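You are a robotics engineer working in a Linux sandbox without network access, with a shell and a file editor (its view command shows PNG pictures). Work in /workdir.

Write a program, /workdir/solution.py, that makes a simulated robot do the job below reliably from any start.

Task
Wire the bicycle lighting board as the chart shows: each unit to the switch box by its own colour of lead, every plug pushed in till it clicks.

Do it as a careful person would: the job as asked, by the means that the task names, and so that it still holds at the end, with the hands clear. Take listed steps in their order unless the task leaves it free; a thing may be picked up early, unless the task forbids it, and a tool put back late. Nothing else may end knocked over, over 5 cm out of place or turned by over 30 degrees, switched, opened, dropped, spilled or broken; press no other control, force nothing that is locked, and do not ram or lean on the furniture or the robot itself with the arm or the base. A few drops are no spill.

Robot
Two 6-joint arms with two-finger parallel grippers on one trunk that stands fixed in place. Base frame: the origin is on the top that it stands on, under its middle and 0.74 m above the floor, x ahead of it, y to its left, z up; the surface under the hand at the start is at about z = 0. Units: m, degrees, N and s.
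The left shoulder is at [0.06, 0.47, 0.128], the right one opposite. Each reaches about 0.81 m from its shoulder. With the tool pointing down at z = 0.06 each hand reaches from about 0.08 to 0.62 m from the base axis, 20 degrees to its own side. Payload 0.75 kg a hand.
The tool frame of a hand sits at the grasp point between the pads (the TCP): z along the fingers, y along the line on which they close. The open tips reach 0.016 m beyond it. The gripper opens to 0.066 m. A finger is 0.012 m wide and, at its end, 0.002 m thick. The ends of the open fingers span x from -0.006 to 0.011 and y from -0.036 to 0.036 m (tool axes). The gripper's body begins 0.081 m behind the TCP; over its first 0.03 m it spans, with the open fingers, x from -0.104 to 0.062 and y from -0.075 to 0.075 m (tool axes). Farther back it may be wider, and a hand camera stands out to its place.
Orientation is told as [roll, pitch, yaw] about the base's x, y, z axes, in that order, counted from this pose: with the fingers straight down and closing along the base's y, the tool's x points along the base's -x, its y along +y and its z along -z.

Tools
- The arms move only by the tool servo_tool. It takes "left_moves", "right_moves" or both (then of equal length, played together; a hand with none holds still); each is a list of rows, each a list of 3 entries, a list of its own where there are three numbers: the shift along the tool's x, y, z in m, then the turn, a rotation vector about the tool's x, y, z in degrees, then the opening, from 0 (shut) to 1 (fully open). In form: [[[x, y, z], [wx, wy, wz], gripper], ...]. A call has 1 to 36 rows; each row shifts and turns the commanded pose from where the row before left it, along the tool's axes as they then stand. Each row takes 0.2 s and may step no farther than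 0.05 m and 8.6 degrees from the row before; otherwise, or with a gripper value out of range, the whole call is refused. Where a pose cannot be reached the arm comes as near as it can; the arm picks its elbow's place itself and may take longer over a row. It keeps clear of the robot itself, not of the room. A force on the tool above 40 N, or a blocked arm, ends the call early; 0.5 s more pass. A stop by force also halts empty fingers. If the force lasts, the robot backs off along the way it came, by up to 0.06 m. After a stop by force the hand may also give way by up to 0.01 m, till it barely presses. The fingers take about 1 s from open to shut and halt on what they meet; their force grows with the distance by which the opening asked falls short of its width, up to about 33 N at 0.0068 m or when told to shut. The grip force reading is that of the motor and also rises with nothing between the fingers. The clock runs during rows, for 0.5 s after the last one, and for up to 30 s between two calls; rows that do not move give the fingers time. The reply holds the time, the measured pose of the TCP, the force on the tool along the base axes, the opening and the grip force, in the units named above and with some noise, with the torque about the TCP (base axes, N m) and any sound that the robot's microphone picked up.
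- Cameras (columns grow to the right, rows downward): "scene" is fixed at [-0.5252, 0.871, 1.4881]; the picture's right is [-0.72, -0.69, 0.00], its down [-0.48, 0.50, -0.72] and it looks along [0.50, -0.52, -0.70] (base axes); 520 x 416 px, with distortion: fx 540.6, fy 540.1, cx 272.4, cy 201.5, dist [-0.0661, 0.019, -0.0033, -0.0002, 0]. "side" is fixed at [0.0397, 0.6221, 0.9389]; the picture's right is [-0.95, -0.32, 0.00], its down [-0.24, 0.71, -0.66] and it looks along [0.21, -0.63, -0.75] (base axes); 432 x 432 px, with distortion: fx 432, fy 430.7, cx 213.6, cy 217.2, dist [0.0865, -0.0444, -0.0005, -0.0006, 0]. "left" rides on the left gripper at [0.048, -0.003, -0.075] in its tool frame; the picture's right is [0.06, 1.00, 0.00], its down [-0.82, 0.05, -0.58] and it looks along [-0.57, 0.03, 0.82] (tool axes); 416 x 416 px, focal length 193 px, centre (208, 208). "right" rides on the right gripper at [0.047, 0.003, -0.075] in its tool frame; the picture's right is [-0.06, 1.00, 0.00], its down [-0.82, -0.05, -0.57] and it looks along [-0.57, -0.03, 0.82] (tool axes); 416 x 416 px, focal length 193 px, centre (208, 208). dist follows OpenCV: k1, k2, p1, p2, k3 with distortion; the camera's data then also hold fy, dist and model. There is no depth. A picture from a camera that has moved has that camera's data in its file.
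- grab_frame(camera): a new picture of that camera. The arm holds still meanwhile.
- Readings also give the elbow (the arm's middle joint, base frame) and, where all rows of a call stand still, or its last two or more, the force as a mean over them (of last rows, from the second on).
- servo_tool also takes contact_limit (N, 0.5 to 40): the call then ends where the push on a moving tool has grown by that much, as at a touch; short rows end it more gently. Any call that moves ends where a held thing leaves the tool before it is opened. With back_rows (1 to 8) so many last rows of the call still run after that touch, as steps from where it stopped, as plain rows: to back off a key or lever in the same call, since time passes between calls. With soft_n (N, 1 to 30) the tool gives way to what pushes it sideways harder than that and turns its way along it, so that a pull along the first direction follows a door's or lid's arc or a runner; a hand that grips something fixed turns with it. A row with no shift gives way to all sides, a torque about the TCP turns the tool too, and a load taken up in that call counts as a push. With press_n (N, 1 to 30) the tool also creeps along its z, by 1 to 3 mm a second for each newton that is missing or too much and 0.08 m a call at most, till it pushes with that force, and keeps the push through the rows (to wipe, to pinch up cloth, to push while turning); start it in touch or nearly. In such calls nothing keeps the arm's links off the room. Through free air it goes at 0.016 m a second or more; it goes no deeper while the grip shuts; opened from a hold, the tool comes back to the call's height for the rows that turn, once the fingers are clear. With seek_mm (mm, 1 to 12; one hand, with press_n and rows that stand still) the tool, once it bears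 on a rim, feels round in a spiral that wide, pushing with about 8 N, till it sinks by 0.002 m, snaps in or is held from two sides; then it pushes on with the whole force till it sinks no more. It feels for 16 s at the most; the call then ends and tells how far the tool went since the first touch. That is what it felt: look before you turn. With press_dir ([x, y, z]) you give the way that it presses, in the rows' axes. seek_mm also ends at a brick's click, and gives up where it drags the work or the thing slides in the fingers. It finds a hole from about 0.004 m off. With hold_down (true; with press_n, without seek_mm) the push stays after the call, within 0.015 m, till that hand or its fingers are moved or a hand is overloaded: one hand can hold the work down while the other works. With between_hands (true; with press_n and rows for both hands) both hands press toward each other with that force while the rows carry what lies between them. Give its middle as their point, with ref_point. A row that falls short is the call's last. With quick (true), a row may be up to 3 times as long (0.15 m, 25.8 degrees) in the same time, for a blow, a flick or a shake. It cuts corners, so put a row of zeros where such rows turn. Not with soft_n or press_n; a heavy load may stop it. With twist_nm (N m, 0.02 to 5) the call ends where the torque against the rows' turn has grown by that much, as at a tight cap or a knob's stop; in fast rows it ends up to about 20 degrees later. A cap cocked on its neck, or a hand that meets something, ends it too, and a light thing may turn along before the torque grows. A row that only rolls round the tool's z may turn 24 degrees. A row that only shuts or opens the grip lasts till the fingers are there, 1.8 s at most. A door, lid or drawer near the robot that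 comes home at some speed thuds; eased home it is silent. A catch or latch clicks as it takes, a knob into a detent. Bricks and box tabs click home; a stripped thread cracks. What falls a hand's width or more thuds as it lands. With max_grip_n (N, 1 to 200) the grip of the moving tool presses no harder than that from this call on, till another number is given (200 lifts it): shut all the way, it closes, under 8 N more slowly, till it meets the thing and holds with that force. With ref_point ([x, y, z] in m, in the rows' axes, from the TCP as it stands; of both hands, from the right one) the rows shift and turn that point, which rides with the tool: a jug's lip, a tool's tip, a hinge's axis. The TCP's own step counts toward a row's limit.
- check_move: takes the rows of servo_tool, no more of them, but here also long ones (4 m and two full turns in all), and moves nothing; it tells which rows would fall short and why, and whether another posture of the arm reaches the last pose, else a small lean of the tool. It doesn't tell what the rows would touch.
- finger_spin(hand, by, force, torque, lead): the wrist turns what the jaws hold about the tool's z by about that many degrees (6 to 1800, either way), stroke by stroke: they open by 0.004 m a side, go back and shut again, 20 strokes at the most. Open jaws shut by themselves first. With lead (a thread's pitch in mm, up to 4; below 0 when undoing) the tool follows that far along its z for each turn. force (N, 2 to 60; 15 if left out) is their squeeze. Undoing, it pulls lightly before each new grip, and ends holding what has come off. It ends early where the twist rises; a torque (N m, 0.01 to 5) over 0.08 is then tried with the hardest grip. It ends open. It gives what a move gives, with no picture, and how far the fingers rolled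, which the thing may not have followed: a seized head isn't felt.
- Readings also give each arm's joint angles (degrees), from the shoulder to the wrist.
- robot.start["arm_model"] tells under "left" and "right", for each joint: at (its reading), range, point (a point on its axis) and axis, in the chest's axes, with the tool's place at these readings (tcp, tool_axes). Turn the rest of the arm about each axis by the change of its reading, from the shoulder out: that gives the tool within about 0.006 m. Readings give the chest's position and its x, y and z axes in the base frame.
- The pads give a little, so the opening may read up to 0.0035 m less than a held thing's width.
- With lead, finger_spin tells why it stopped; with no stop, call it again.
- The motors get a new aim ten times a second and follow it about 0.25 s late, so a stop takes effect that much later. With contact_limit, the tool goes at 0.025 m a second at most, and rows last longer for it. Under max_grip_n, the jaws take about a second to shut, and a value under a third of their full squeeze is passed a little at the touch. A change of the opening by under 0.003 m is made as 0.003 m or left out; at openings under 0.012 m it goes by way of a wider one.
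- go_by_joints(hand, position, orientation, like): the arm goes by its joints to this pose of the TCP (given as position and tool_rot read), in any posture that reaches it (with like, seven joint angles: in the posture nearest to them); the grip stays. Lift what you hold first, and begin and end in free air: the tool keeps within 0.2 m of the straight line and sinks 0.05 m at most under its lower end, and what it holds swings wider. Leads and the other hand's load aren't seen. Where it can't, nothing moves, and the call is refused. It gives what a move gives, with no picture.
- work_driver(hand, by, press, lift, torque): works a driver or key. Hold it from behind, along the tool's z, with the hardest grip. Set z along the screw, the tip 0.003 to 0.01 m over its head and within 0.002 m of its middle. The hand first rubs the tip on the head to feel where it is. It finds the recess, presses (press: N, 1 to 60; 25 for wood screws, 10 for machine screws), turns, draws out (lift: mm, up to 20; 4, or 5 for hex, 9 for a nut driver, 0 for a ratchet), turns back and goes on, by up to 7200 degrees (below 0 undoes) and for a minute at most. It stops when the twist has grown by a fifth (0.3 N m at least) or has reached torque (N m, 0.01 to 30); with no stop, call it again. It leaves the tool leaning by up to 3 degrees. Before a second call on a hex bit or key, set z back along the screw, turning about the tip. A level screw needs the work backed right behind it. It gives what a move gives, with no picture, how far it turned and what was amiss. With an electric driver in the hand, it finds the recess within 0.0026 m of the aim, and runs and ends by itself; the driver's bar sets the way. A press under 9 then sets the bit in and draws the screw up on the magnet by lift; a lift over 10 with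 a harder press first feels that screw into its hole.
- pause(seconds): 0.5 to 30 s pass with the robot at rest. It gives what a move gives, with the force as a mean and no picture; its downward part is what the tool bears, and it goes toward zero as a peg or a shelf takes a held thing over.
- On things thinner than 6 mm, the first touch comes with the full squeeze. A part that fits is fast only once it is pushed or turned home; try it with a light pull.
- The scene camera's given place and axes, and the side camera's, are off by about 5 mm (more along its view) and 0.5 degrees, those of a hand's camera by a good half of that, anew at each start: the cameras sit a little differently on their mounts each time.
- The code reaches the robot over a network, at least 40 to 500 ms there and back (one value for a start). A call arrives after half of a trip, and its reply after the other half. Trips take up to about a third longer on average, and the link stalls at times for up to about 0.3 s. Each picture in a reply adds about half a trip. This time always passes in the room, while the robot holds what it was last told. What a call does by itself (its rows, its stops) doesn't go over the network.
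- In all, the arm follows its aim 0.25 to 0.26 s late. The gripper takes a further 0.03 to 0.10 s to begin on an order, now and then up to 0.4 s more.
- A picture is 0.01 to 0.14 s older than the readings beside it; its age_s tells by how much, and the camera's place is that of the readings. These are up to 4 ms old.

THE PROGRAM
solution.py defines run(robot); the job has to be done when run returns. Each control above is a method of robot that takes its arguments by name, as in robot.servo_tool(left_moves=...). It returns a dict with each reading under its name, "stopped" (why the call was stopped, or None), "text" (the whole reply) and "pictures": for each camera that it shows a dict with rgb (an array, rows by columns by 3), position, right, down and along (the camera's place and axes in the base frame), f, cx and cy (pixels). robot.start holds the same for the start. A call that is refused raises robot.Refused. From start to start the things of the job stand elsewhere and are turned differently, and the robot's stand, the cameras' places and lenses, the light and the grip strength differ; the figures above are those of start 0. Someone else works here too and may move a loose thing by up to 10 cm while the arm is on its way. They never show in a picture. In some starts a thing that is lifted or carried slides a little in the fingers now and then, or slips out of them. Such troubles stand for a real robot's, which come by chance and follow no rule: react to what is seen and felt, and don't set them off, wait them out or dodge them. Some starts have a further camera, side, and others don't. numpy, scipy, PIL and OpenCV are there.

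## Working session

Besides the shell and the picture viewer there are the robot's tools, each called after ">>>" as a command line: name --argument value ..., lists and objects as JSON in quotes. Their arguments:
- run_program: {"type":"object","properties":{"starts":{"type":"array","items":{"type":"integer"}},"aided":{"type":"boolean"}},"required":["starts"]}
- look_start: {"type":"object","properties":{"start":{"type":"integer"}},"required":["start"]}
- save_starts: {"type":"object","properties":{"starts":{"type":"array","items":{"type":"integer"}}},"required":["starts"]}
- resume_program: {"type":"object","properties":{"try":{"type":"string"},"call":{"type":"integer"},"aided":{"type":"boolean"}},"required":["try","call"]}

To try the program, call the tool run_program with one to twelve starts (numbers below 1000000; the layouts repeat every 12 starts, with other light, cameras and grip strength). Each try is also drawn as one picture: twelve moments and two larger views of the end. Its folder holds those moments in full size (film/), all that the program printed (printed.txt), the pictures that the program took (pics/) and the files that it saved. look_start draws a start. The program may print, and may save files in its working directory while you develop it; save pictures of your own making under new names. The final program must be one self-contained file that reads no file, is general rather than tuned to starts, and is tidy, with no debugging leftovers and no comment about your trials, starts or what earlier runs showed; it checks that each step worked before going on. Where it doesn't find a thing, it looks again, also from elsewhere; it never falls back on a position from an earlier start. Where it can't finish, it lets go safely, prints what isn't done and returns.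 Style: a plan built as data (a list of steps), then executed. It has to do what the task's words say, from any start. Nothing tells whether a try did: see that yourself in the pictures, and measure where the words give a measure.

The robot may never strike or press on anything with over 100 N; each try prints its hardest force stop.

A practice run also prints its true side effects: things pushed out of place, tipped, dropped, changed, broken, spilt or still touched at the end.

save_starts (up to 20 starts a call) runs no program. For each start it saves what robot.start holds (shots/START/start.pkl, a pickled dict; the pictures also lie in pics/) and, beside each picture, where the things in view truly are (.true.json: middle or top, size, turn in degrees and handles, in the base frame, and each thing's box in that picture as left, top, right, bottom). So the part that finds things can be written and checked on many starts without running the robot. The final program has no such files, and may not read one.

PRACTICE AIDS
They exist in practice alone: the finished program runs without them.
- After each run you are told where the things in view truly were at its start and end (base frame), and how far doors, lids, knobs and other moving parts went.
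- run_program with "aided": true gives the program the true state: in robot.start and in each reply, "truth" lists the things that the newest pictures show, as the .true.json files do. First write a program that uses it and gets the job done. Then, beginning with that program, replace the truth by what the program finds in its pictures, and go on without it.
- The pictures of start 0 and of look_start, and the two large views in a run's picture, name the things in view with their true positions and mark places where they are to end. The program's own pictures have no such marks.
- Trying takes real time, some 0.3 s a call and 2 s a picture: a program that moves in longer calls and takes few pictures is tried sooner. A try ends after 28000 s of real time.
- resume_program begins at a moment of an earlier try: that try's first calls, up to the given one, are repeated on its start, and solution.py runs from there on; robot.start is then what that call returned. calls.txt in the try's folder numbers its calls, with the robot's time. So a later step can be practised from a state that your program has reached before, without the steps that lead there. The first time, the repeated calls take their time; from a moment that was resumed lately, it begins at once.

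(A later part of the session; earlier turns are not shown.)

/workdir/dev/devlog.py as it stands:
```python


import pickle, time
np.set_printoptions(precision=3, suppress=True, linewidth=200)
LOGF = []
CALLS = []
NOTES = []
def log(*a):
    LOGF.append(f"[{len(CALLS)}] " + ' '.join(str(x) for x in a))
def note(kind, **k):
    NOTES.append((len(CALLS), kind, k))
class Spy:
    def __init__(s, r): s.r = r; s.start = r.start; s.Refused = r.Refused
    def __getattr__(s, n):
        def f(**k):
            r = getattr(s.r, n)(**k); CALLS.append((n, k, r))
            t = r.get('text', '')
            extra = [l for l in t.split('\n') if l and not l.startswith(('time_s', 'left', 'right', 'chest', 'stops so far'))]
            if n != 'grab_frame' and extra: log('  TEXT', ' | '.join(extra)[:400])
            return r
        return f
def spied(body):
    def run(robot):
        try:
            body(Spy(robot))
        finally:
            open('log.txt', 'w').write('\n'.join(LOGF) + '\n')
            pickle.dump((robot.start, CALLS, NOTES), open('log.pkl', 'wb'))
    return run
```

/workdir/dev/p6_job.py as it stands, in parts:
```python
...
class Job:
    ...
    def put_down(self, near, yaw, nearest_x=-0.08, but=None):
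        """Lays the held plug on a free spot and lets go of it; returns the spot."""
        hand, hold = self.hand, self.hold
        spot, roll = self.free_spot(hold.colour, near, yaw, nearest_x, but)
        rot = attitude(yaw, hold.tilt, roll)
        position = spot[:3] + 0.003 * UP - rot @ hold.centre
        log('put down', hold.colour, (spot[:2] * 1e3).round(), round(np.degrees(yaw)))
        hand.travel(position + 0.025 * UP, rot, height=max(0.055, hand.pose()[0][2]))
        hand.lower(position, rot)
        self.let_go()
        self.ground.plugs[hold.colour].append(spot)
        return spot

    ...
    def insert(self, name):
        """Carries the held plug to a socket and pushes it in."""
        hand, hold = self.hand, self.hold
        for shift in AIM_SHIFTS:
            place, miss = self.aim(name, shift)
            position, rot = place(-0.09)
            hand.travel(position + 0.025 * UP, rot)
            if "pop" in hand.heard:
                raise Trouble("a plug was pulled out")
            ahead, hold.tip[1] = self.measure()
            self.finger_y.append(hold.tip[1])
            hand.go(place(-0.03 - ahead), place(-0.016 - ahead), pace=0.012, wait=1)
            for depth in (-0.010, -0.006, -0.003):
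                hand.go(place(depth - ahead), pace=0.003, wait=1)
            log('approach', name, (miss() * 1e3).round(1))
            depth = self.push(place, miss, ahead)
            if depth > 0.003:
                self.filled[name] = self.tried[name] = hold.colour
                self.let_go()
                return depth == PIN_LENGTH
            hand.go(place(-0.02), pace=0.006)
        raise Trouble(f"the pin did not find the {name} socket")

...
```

```bash
cd /workdir; cat > dev/brief.py <<'EOF'
# usage: brief.py run [from to] : compact log
import sys,re
run=sys.argv[1]; lo,hi=(int(sys.argv[2]),int(sys.argv[3])) if len(sys.argv)>3 else (0,99999)
full=len(sys.argv)>4
out=[]
for l in open(f'/workdir/runs/{run}/log.txt'):
    m=re.match(r'\[(\d+)\] +(.*)',l)
    if not m: continue
    k,t=int(m[1]),m[2].replace('np.float64','')
    if not lo<=k<=hi or t.startswith(('look','face')) or t=='TEXT heard: snap': continue
    if t.startswith('PUSH') and not full:
        tr=re.findall(r'(\d+):(\[[^\]]*\])(\[[^\]]*\])',t); t=t.split(' 1:')[0]+' '+' '.join(f'{a}:{b}' for a,b,c in tr[-2:])
    if t.startswith('SURVEY') and not full: t='SURVEY '+t[t.rindex('}')+1:]
    if not full and t.startswith(('down','approach','hover','grip')): continue
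    t=re.sub(r'\s+',' ',t).replace('[ ','[')
    if t.startswith(('PLUG','TROUBLE','ORDER','SEATS','PRESS','put down')) or full: out.append(f'\n{k} {t[:400 if full else 330]}')
    else: out.append(' | '+t[:110])
print(''.join(out))
EOF
python3 dev/brief.py 014_start12
```

```text
 | SURVEY []
29 ORDER ['yellow', 'blue', 'black', 'red', 'white'] | crowd [0, 0]
43 put down white [-235. -35.] -3 | crowd [0, 0]
65 put down white [-235. 15.] 0 | SURVEY []
85 PLUG yellow HEAD | crowd [0, 0] | crowd [0, 0] | in hand [-0.5 -0.8] -2.9 0.43 0.0104 | in hand [0. -0.8] 0.3 0.42 0.0104 | PUSH True 10.1 15:[8.2 -0.3 0.7] 17:[10.1 0. 0.7]
123 PLUG yellow HEADLAMP | crowd [0, 0] | crowd [0, 0] | in hand [-1.5 -0.9] -2.0 0.45 0.0107 | in hand [-1.6 -0.7] -1.2 0.35 0.0107 | PUSH True 9.1 13:[7.1 0.2 -0.2] 15:[10.7 -0. -0.1] | SURVEY []
167 PLUG blue TAIL LAMP | crowd [0, 0] | crowd [0, 0] | in hand [0.5 -0.8] -3.3 0.36 0.0104 | in hand [0.3 -0.8] -3.8 0.41 0.0104 | PUSH True 9.0 11:[7. 0.1 -0.7] 13:[8.7 0.2 -0.8]
204 PLUG blue TAIL | crowd [0, 28] | crowd [0, 28]
217 put down blue [-95. 25.] 60 | crowd [0, 0] | crowd [0, 0] | in hand [2. -1.1] -5.3 0.37 0.0107 | in hand [3.3 -1.1] -2.7 0.35 0.0107 | PUSH False 8.9 25:[4.8 -0.3 -0.5] 28:[5.6 -0.3 -0.2]
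266 SEATS {'HEADLAMP': ((0.5), 0.57), 'TAIL LAMP': ((-0.5), 0.67), 'HEAD': ((0.5), 0.58), 'TAIL': ((5.0), 0.65)}
272 PRESS TAIL 0.005000000000000001 0.0052 | PUSH True 10.6 15:[6.5 0.9 0.6] 17:[10.6 -0.1 2.6]
286 SEATS {'TAIL': ((-0.5), 0.66)} | SURVEY []
298 PLUG black DYNAMO | crowd [0, 0] | crowd [0, 0] | in hand [-0.4 -0.8] -3.4 0.33 0.0107 | in hand [0.5 -1. ] -4.1 0.31 0.0107 | PUSH True 9.6 13:[4.6 -0.3 -0.5] 15:[9. -0.2 -1. ]
334 PLUG black DYN | crowd [0, 0] | crowd [0, 0] | in hand [0.7 -1.1] -3.3 0.31 0.0104 | in hand [0.6 -1.1] -3.9 0.19 0.0104 | PUSH True 9.7 13:[4.8 -0.2 -0.5] 15:[9. -0.4 -0.6] | SURVEY []
378 PLUG red BATTERY | crowd [0, 0] | crowd [0, 0] | in hand [-0.6 -1. ] -1.8 0.37 0.0107 | in hand [-0.3 -1. ] -4.3 0.35 0.0107 | PUSH True 9.8 17:[5.6 -0.3 1.5] 19:[10.2 -0.3 -0.3]
418 PLUG red BATT | crowd [12, 86] | crowd [12, 86]
429 TROUBLE the fingers missed a red plug | SURVEY []
443 ORDER ['red', 'white']
443 PLUG red BATT | crowd [9, 144] | crowd [9, 144]
457 put down red [-175. -95.] -45
458 TROUBLE the hand fell short of its goal
458 put down red [-175. -95.] -48 | TEXT heard: pop
472 SEATS {'HEADLAMP': ((0.5), 0.58), 'TAIL LAMP': ((1.0), 0.67), 'HEAD': ((0.0), 0.58), 'TAIL': ((-2.5), 0.0), 'DYN': ((-0.5), 0.73), 'DYNAMO': ((-1.0), 0.71), 'BATTERY': ((0.5), 0.53)}
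472 TROUBLE no plug is in TAIL | SURVEY [('blue', 'red')]
486 ORDER ['red', 'blue', 'white'] | crowd [73, 0]
497 TROUBLE the fingers missed a blue plug | SURVEY [('blue', 'red')]
511 ORDER ['red', 'blue', 'white']
513 TROUBLE a blue plug is no longer where it was | SURVEY [('blue', 'red')]
527 ORDER ['red', 'blue', 'white']
529 TROUBLE a blue plug is no longer where it was | SURVEY [('blue', 'red')]
543 ORDER ['red', 'blue', 'white']
545 TROUBLE a blue plug is no longer where it was | SURVEY [('blue', 'red')]
559 ORDER ['red', 'blue', 'white']
561 TROUBLE a blue plug is no longer where it was | SURVEY [('blue', 'red')]
575 ORDER ['red', 'blue', 'white']
577 TROUBLE a blue plug is no longer where it was | SURVEY [('blue', 'red')]
591 ORDER ['red', 'blue', 'white']
591 PLUG red BATT | crowd [0, 91]
604 TROUBLE the fingers missed a red plug | SURVEY [('blue', 'red')]
618 ORDER ['red', 'blue', 'white']
618 PLUG red BATT | crowd [60, 30]
630 TROUBLE the fingers missed a red plug | SURVEY [('blue', 'red')]
644 ORDER ['red', 'blue', 'white']
644 PLUG red BATT | crowd [0, 51]
655 TROUBLE the fingers missed a red plug | SURVEY [('blue', 'red')]
669 ORDER ['red', 'blue', 'white']
669 PLUG red BATT | crowd [59, 35]
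680 TROUBLE the fingers missed a red plug | SURVEY []
694 ORDER ['red', 'blue', 'white']
694 PLUG red BATT | crowd [0, 74]
708 TROUBLE the fingers missed a red plug | SURVEY [('blue', 'red')]
722 ORDER ['red', 'blue', 'white']
722 PLUG red BATT | crowd [0, 67]
733 TROUBLE the fingers missed a red plug | TEXT heard: thud | SURVEY [('red', 'blue')]
747 ORDER ['red', 'blue', 'white']
747 PLUG red BATT | crowd [52, 0]
761 TROUBLE the fingers missed a red plug | SURVEY []
775 ORDER ['red', 'blue', 'white']
777 PLUG red BATT | crowd [27, 26] | in hand [0.1 0.6] -3.4 0.19 0.0107 | TEXT heard: pop
793 TROUBLE a plug was pulled out
793 put down red [-165. 35.] 0
807 SEATS {'HEADLAMP': ((1.5), 0.57), 'TAIL LAMP': ((-3.5), 0.0), 'HEAD': ((0.5), 0.59), 'TAIL': ((-2.0), 0.01), 'DYN': ((-1.0), 0.73), 'DYNAMO': ((-0.5), 0.7), 'BATTERY': ((2.5), 0.56)}
807 TROUBLE no plug is in TAIL LAMP | SURVEY []
821 ORDER ['red', 'blue', 'white']
821 PLUG red BATT | crowd [13, 0] | in hand [-0.3 -0.9] -1.6 0.46 0.0104 | in hand [0.6 -0.9] 1.4 0.42 0.0104 | PUSH True 10.9 17:[8.9 -0.3 0.7] 19:[10.3 -0.5 0.7] | SURVEY [('red', 'blue')]
867 PLUG blue TAIL LAMP | crowd [0, 0] | crowd [0, 0] | in hand [-0.2 -0.8] -3.0 0.45 0.0104 | in hand [-0.4 -0.8] -3.6 0.42 0.0104 | PUSH True 8.7 13:[7.4 0. -0. ] 15:[9.1 -0.1 -0.1]
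901 PLUG blue TAIL | crowd [0, 0] | crowd [0, 0] | in hand [-0.2 -1.1] -10.9 0.35 0.0107 | in hand [-0.1 -1. ] -11.1 0.3 0.0107 | PUSH False 7.0 25:[6.6 -0.4 0.1] 28:[7.1 -0.4 0.2]
944 SEATS {'HEADLAMP': ((1.5), 0.57), 'TAIL LAMP': ((-0.5), 0.69), 'HEAD': ((0.5), 0.58), 'TAIL': ((5.5), 0.65), 'DYN': ((-1.0), 0.73), 'BATT': ((0.0), 0.56), 'DYNAMO': ((-1.0), 0.71), 'BATTERY': ((3.0), 0.55)}
950 PRESS TAIL 0.0055 0.0044 | PUSH False 4.9 25:[4.7 1.6 1.3] 28:[4.9 2.1 1.2]
968 SEATS {'TAIL': ((5.5), 0.67)}
974 PRESS TAIL 0.0055 0.0044 | PUSH False 5.8 25:[5.7 0.8 0.9] 28:[5.8 0.9 1.1]
992 SEATS {'TAIL': ((5.5), 0.64)} | SURVEY []
1004 PLUG white HORN UNIT | crowd [0, 0] | crowd [0, 0] | in hand [0.6 -0.9] 0.3 0.44 0.0104 | in hand [0.2 -0.8] -1.5 0.33 0.0104 | PUSH True 9.5 11:[6.8 0.1 -1.3] 13:[9.3 -0.3 0.2]
1041 PLUG white HORN | crowd [0, 0] | crowd [0, 0] | in hand [-0.2 -1.1] 1.3 0.37 0.0107 | in hand [-0.7 -1. ] 3.2 0.43 0.0107 | PUSH True 10.7 13:[10. -0.4 -0.4] 15:[11.4 -0.5 -0.4]
1079 SEATS {'HEADLAMP': ((1.5), 0.61), 'TAIL LAMP': ((0.0), 0.65), 'HORN UNIT': ((1.0), 0.78), 'HEAD': ((0.0), 0.57), 'TAIL': ((6.0), 0.65), 'DYN': ((-1.0), 0.74), 'BATT': ((0.5), 0.58), 'HORN': ((0.0), 0.76), 'DYNAMO': ((-0.5), 0.71), 'BATTERY': ((3.0), 0.55)}
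```

View /workdir/runs/014_start12/film.png

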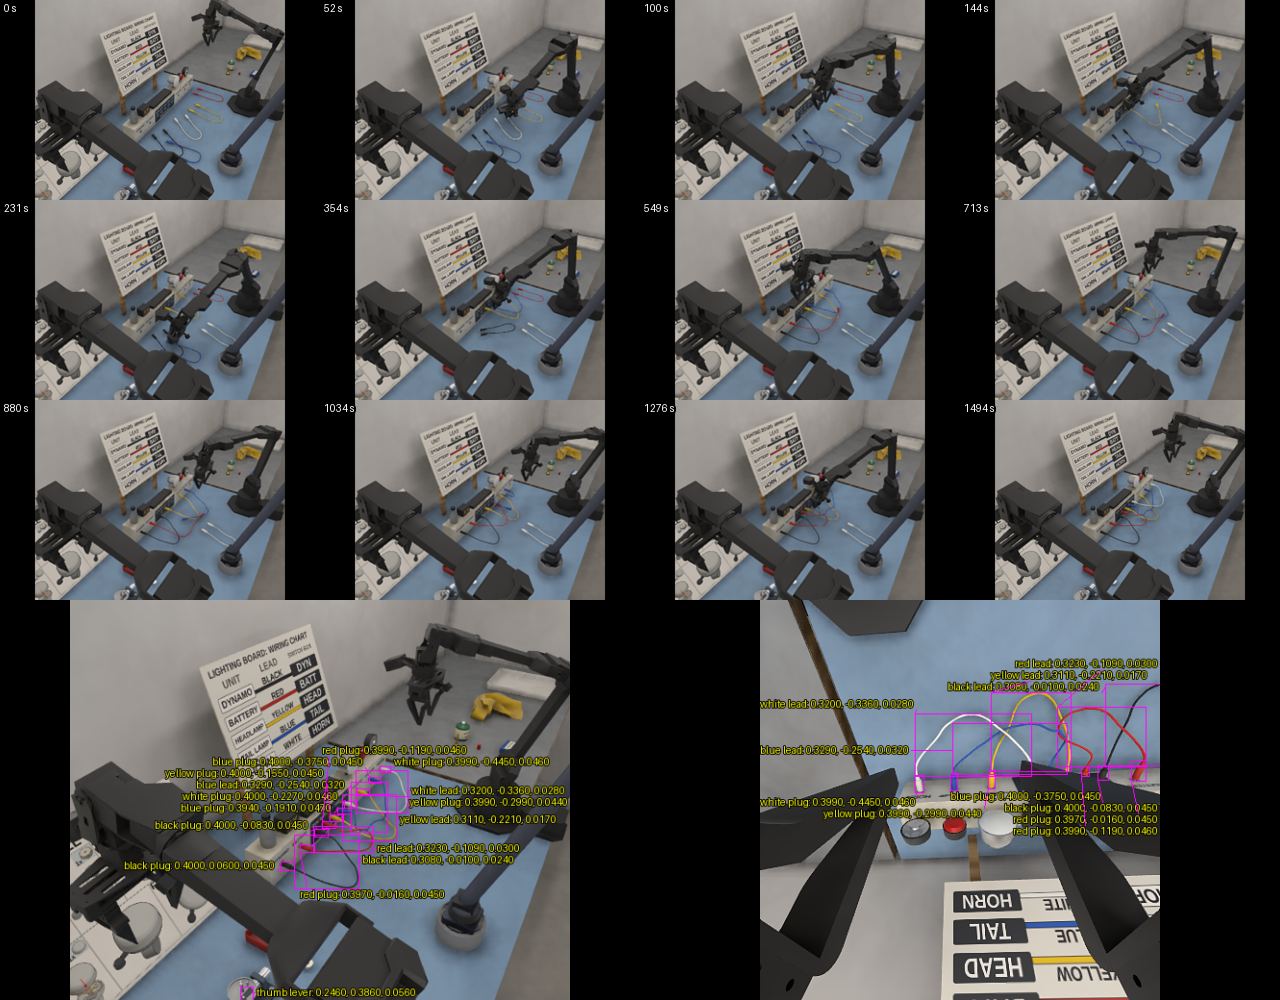

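```bash
cd /workdir; ls; wc -l dev/p*.py dev/devlog.py dev/e0.py; cat dev/p1_geom.py dev/p2_board.py
```

```text
dev
pics
runs
shots
solution.py
start0
  155 dev/p1_geom.py
  146 dev/p2_board.py
  116 dev/p3_plugs.py
   94 dev/p4_ground.py
  171 dev/p5_hand.py
  451 dev/p6_job.py
   15 dev/pics.py
   29 dev/devlog.py
    1 dev/e0.py
 1178 total
from collections import Counter
from itertools import combinations, permutations

import cv2
import numpy as np
from scipy.spatial import cKDTree
from scipy.spatial.transform import Rotation

# Board frame: origin on the table under the middle socket, x into the face, y to the left, z up.
SOCKETS = {"DYNAMO": 0.215, "BATTERY": 0.140, "DYN": 0.072, "BATT": 0.036, "HEAD": 0.0, "TAIL": -0.036,
           "HORN": -0.072, "HEADLAMP": -0.145, "TAIL LAMP": -0.220, "HORN UNIT": -0.290}
SOCKET_Z, RING_R, HOLE_R = 0.045, 0.0085, 0.0033
PANEL_Y, PANEL_Z = 0.095, (0.0082, 0.0842)
FACE_Y, FACE_TOP = (-0.329, 0.259), 0.089
# Boxes (low corner, high corner) round the board, its units and the chart behind it.
OBSTACLES = np.array([[[0, -0.329, 0], [0.08, 0.259, 0.089]], [[0, -0.32, 0], [0.06, -0.195, 0.15]],
                      [[0, -0.18, 0], [0.07, -0.11, 0.165]], [[0, -0.09, 0], [0.07, 0.09, 0.11]],
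                      [[0, 0.11, 0], [0.07, 0.17, 0.13]], [[0.015, 0.195, 0], [0.05, 0.235, 0.175]],
                      [[0.13, -0.4, 0], [0.3, 0.4, 0.5]]])

DOWN = np.diag([-1.0, 1.0, -1.0])
JOINTS = [0, 1, 3, 4, 5, 6]
OPEN = 0.066
GAIN = 2
ELBOW = (42, 165)
AHEAD, UP = np.array([1.0, 0, 0]), np.array([0, 0, 1.0])
GRIP = np.array([0, 0, 0.0125])
STIFFNESS = np.array([80, 300, 300, 75, 150, 25.0])


def turn(vector):
    return cv2.Rodrigues(np.asarray(vector, float))[0]


def turn_of(matrix):
    return Rotation.from_matrix(matrix).as_rotvec()


def orthonormal(matrix):
    u, _, v = np.linalg.svd(matrix)
    return u @ v


def heading(yaw):
    return np.array([np.cos(yaw), np.sin(yaw), 0.0])


def wrap(angle):
    return (angle + np.pi) % (2 * np.pi) - np.pi


def attitude(yaw, tilt, roll=0.0):
    """Tool axes that face along yaw, the fingers tilted forward from straight down, rolled about the facing."""
    return turn([0, 0, yaw]) @ turn([roll, 0, 0]) @ turn([0, -tilt, 0]) @ DOWN


def angles_of(rot):
    """The yaw, tilt and roll for which attitude gives these tool axes."""
    return np.array([np.arctan2(-rot[0, 1], rot[1, 1]), np.arctan2(-rot[2, 0], -rot[2, 2]), np.arcsin(rot[2, 1])])


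class Chain:
    """Kinematics of one arm in the base frame."""

    def __init__(self, start, hand):
        model, chest = start["arm_model"][hand], np.array(start["chest position"])
        self.zero = np.radians(model["at"])[JOINTS]
        self.limits = np.radians(model["range"])[JOINTS]
        self.points = np.array(model["point"])[JOINTS] + chest
        self.axes = np.array(model["axis"])[JOINTS]
        self.axes /= np.linalg.norm(self.axes, axis=1, keepdims=True)
        self.tcp = np.array(model["tcp"]) + chest
        self.tool = orthonormal(np.array(model["tool_axes"]).T)

    def links(self, q):
        rot, shift, axes, points = np.eye(3), np.zeros(3), [], []
        for axis, point, angle in zip(self.axes, self.points, q - self.zero):
            axes.append(rot @ axis)
            points.append(rot @ point + shift)
            step = turn(axis * angle)
            shift = shift + rot @ (point - step @ point)
            rot = rot @ step
        return rot @ self.tcp + shift, rot @ self.tool, np.array(axes), np.array(points)

    def forward(self, q):
        return self.links(q)[:2]

    def inverse(self, position, rot, q):
        """Joint angles near q for this pose, or None."""
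        for _ in range(40):
            p, r, axes, points = self.links(q)
            error = np.r_[position - p, 0.2 * turn_of(rot @ r.T)]
            if np.abs(error).max() < 1e-6:
                return q
            jac = np.r_[np.cross(axes, p - points).T, 0.2 * axes.T]
            step = np.linalg.solve(jac.T @ jac + 1e-6 * np.eye(6), jac.T @ error)
            q = q + step * min(1.0, 0.4 / np.abs(step).max())
        return None


class Camera:
    """A pinhole camera with its picture; rot holds its right, down and viewing axes as columns."""

    def __init__(self, rgb, position, rot, focal, centre):
        self.rgb, self.position, self.rot, self.focal, self.centre = rgb, position, rot, focal, centre

    @classmethod
    def of(cls, data):
        axes = orthonormal(np.stack([data["right"], data["down"], data["along"]], 1))
        return cls(data["rgb"], np.array(data["position"]), axes, data["f"], np.array([data["cx"], data["cy"]]) - 0.5)

    def within(self, origin, axes):
        """The same camera told in another frame."""
        return Camera(self.rgb, axes.T @ (self.position - origin), axes.T @ self.rot, self.focal, self.centre)

    def project(self, points):
        local = (points - self.position) @ self.rot
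        depth = local[..., 2:]
        return np.where(depth > 0.01, local[..., :2] / np.maximum(depth, 0.01) * self.focal + self.centre, -1e4)

    def ray(self, pixels):
        flat = (np.asarray(pixels, float) - self.centre) / self.focal
        return np.concatenate([flat, np.ones_like(flat[..., :1])], -1) @ self.rot.T

    def on_plane(self, pixels, axis, level):
        ray = self.ray(pixels)
        return self.position + ray * ((level - self.position[axis]) / ray[..., axis:axis + 1])

    def sees(self, points, margin=2):
        pixels = self.project(points)
        return ((pixels >= margin) & (pixels <= self.rgb.shape[0] - 1 - margin)).all(-1)

    def sample(self, image, points):
        return sample(image, self.project(points))

    def pixel_size(self, point):
        return ((point - self.position) @ self.rot[:, 2]) / self.focal


def sample(image, pixels):
    """Bilinear values of an image at an array of pixels."""
    grid = pixels.reshape(-1, pixels.shape[-2], 2).astype(np.float32)
    values = cv2.remap(image, grid[..., 0], grid[..., 1], cv2.INTER_LINEAR, borderMode=cv2.BORDER_REPLICATE)
    return values.reshape(pixels.shape[:-1] + image.shape[2:])


def peak(scores):
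    """Best value of a score map and its place (row, column) to a fraction of a cell."""
    at = np.array(np.unravel_index(scores.argmax(), scores.shape))
    place = at.astype(float)
    for axis, step in enumerate(np.eye(scores.ndim, dtype=int)):
        if 0 < at[axis] < scores.shape[axis] - 1:
            low, mid, high = (scores[tuple(at + k * step)] for k in (-1, 0, 1))
            place[axis] += 0.5 * (low - high) / min(low - 2 * mid + high, -1e-9)
    return float(scores.max()), place


def face_grid(ys, zs):
    y, z = np.meshgrid(ys, zs)
    return np.stack([np.zeros_like(y), y, z], -1)


def face_shade(points):
    """How bright the board's face is painted at these points."""
    y, z = points[..., 1], points[..., 2]
    shade = np.where((abs(y) < PANEL_Y) & (z > PANEL_Z[0]) & (z < PANEL_Z[1]), 0.28, 1.0)
    off = np.hypot(abs(y[..., None] - np.array(list(SOCKETS.values()))).min(-1), z - SOCKET_Z)
    return np.where(off < HOLE_R, 0.18, np.where(off < RING_R, 0.72, shade)).astype(np.float32)


def grey_of(camera):
    return camera.rgb.astype(np.float32).mean(-1)


def search_face(camera):
    """Looks for the row of sockets in a picture: the match, and the face's origin and yaw in the camera's frame of reference."""
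    cell, grey = 0.002, np.log(grey_of(camera) + 10)

    def detail(image):
        return cv2.GaussianBlur(image, (0, 0), 0.8) - cv2.GaussianBlur(image, (0, 0), 4.0)

    ys, zs = np.arange(-0.17, 0.1701, cell), np.arange(0.030, 0.0561, cell)
    model = detail(np.log(face_shade(face_grid(ys, np.arange(0.0, 0.087, cell)))))[15:15 + len(zs)]
    wide = face_grid(np.arange(-0.42, 0.42, cell), np.arange(-0.02, 0.106, cell))
    best = (-1.0, None, None)
    for yaw in np.radians(np.arange(-20, 21, 2)):
        rot = turn([0, 0, yaw])
        for ahead in np.arange(0.12, 0.42, 0.008):
            origin = np.r_[camera.position[:2], 0.0] + ahead * heading(yaw)
            score, at = peak(cv2.matchTemplate(detail(camera.sample(grey, wide @ rot.T + origin)), model, cv2.TM_CCOEFF_NORMED))
            if score > best[0]:
                shift = wide[0, 0] + [0, at[1] * cell - ys[0], at[0] * cell - zs[0]]
                best = (score, origin + rot @ shift, yaw)
    return best


def find_ring(camera, grey, y, reach, least=0.8):
    """Pixel of the socket near y on the face, or None."""
    cell, half, centre = 0.0005, 24, np.array([0.0, y, SOCKET_Z])
    blur = camera.pixel_size(centre) / cell
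    view = centre - camera.position
    slant = view[0] / np.linalg.norm(view)
    if not 0 < blur < 4.5 or slant < 0.4 or not camera.sees(centre, 8):
        return None
    span = int(reach / cell)
    steps = np.arange(-half - span, half + span + 1) * cell
    grid = face_grid(y + steps, SOCKET_Z + steps)
    model = cv2.GaussianBlur(face_shade(grid), (0, 0), 0.8 * blur, sigmaY=0.8 * blur / slant ** 0.5)
    scores = cv2.matchTemplate(camera.sample(grey, grid), model[span:-span, span:-span], cv2.TM_CCOEFF_NORMED)
    score, at = peak(scores)
    if score < least or min(at) < 1 or max(at) > 2 * span - 1:
        return None
    return camera.project(centre + [0, (at[1] - span) * cell, (at[0] - span) * cell])


def find_panel_edge(camera, grey, point, outward):
    """Pixel where the dark panel's edge crosses the line through point, or None."""
    size = camera.pixel_size(point)
    if not 0 < size < 0.0016 or not camera.sees(point, 8):
        return None
    across = np.arange(-0.0045, 0.00451, 0.00025)
    along = np.cross([1.0, 0, 0], outward)
    grid = point + across[:, None] * outward + np.linspace(-0.003, 0.003, 5)[:, None, None] * along
    strips = camera.sample(grey, grid)
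    profile = strips.mean(0)
    dark, light = profile[:5].mean(), profile[-8:].max()
    if not 2.2 * dark < light < 6 * dark or strips.std(0).max() > 0.1 * (light - dark):
        return None
    rise = np.flatnonzero(profile > (dark + light) / 2)[0]
    if not 6 < rise < len(across) - 6:
        return None
    at = np.interp((dark + light) / 2, profile[rise - 1:rise + 1], across[rise - 1:rise + 1])
    return camera.project(point + at * outward)


def board_marks(camera, reach, edges):
    """Marks of the face in a picture, as rows of: point on the face, pixel, weighted direction in which it counts."""
    grey, marks = grey_of(camera), []
    for y in SOCKETS.values():
        pixel = find_ring(camera, grey, y, reach)
        if pixel is not None:
            marks += [[0, y, SOCKET_Z, *pixel, 1, 0], [0, y, SOCKET_Z, *pixel, 0, 1]]
    spots = [([0, y, z], [0, 0, side]) for z, side in zip(PANEL_Z, (-1, 1)) for y in (-0.08, -0.055, 0.055, 0.08)]
    for point, outward in (np.array(spot, float) for spot in spots if edges):
        pixel = find_panel_edge(camera, grey, point, outward)
        if pixel is not None:
            du, dv = camera.project(point + [0, 0.005, 0]) - camera.project(point)
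            marks.append([*point, *pixel, *(0.6 * np.array([-dv, du]) / np.hypot(du, dv))])
    return np.array(marks).reshape(-1, 7)


class Calibration:
    """Joint offsets, camera mount and board pose that best explain all pictures of the board from one hand."""

    SPREAD = np.r_[np.radians([0.001, 0.7, 0.7, 3, 3, 2]), [0.003, 0.003, 0.004], np.radians([0.3] * 3),
                   0.1, 0.1, 0.004, np.radians([0.4, 0.4, 20])]

    def __init__(self, chain, mounted):
        self.chain, self.mounted, self.shots = chain, mounted, []
        self.values, self.prior = np.zeros(18), np.zeros(18)

    def place_board(self, origin, yaw):
        self.values[12:] = self.prior[12:] = origin[0], origin[1], 0, 0, 0, yaw

    def to_board(self, position, rot, values=None):
        values = self.values if values is None else values
        back = turn(values[15:]).T
        return back @ (position - values[12:15]), back @ rot

    def to_base(self, position, rot):
        forth = turn(self.values[15:])
        return forth @ position + self.values[12:15], forth @ rot

    def tool(self, q):
        return self.to_board(*self.chain.forward(q + self.values[:6]))

    def joints(self, position, rot, near):
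        q = self.chain.inverse(*self.to_base(position, rot), near + self.values[:6])
        return None if q is None else q - self.values[:6]

    def camera(self, q, rgb=None, values=None):
        """The true camera in the board frame at these joint readings."""
        values, mounted = self.values if values is None else values, self.mounted
        position, rot = self.chain.forward(q + values[:6])
        axes = rot @ mounted.rot
        position = position + rot @ mounted.position + axes @ values[6:9]
        return Camera(rgb, *self.to_board(position, axes @ turn(values[9:12]), values), mounted.focal, mounted.centre)

    def misses(self, values):
        return np.concatenate([((self.camera(q, None, values).project(marks[:, :3]) - marks[:, 3:5]) * marks[:, 5:]).sum(1)
                               for q, marks in self.shots])

    def fit(self, tolerances):
        """Robust least squares; returns the median miss in pixels."""
        for tolerance in tolerances:
            miss = self.misses(self.values)
            weight = 1 / (0.3 * np.sqrt(1 + (miss / tolerance) ** 2))
            jac = np.stack([self.misses(self.values + 1e-6 * unit) - miss for unit in np.eye(18)], 1) * 1e6 * weight[:, None]
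            self.normal = jac.T @ jac + np.diag(self.SPREAD ** -2)
            self.values -= np.linalg.solve(self.normal, jac.T @ (miss * weight) + (self.values - self.prior) / self.SPREAD ** 2)
        return np.median(abs(self.misses(self.values)))
```

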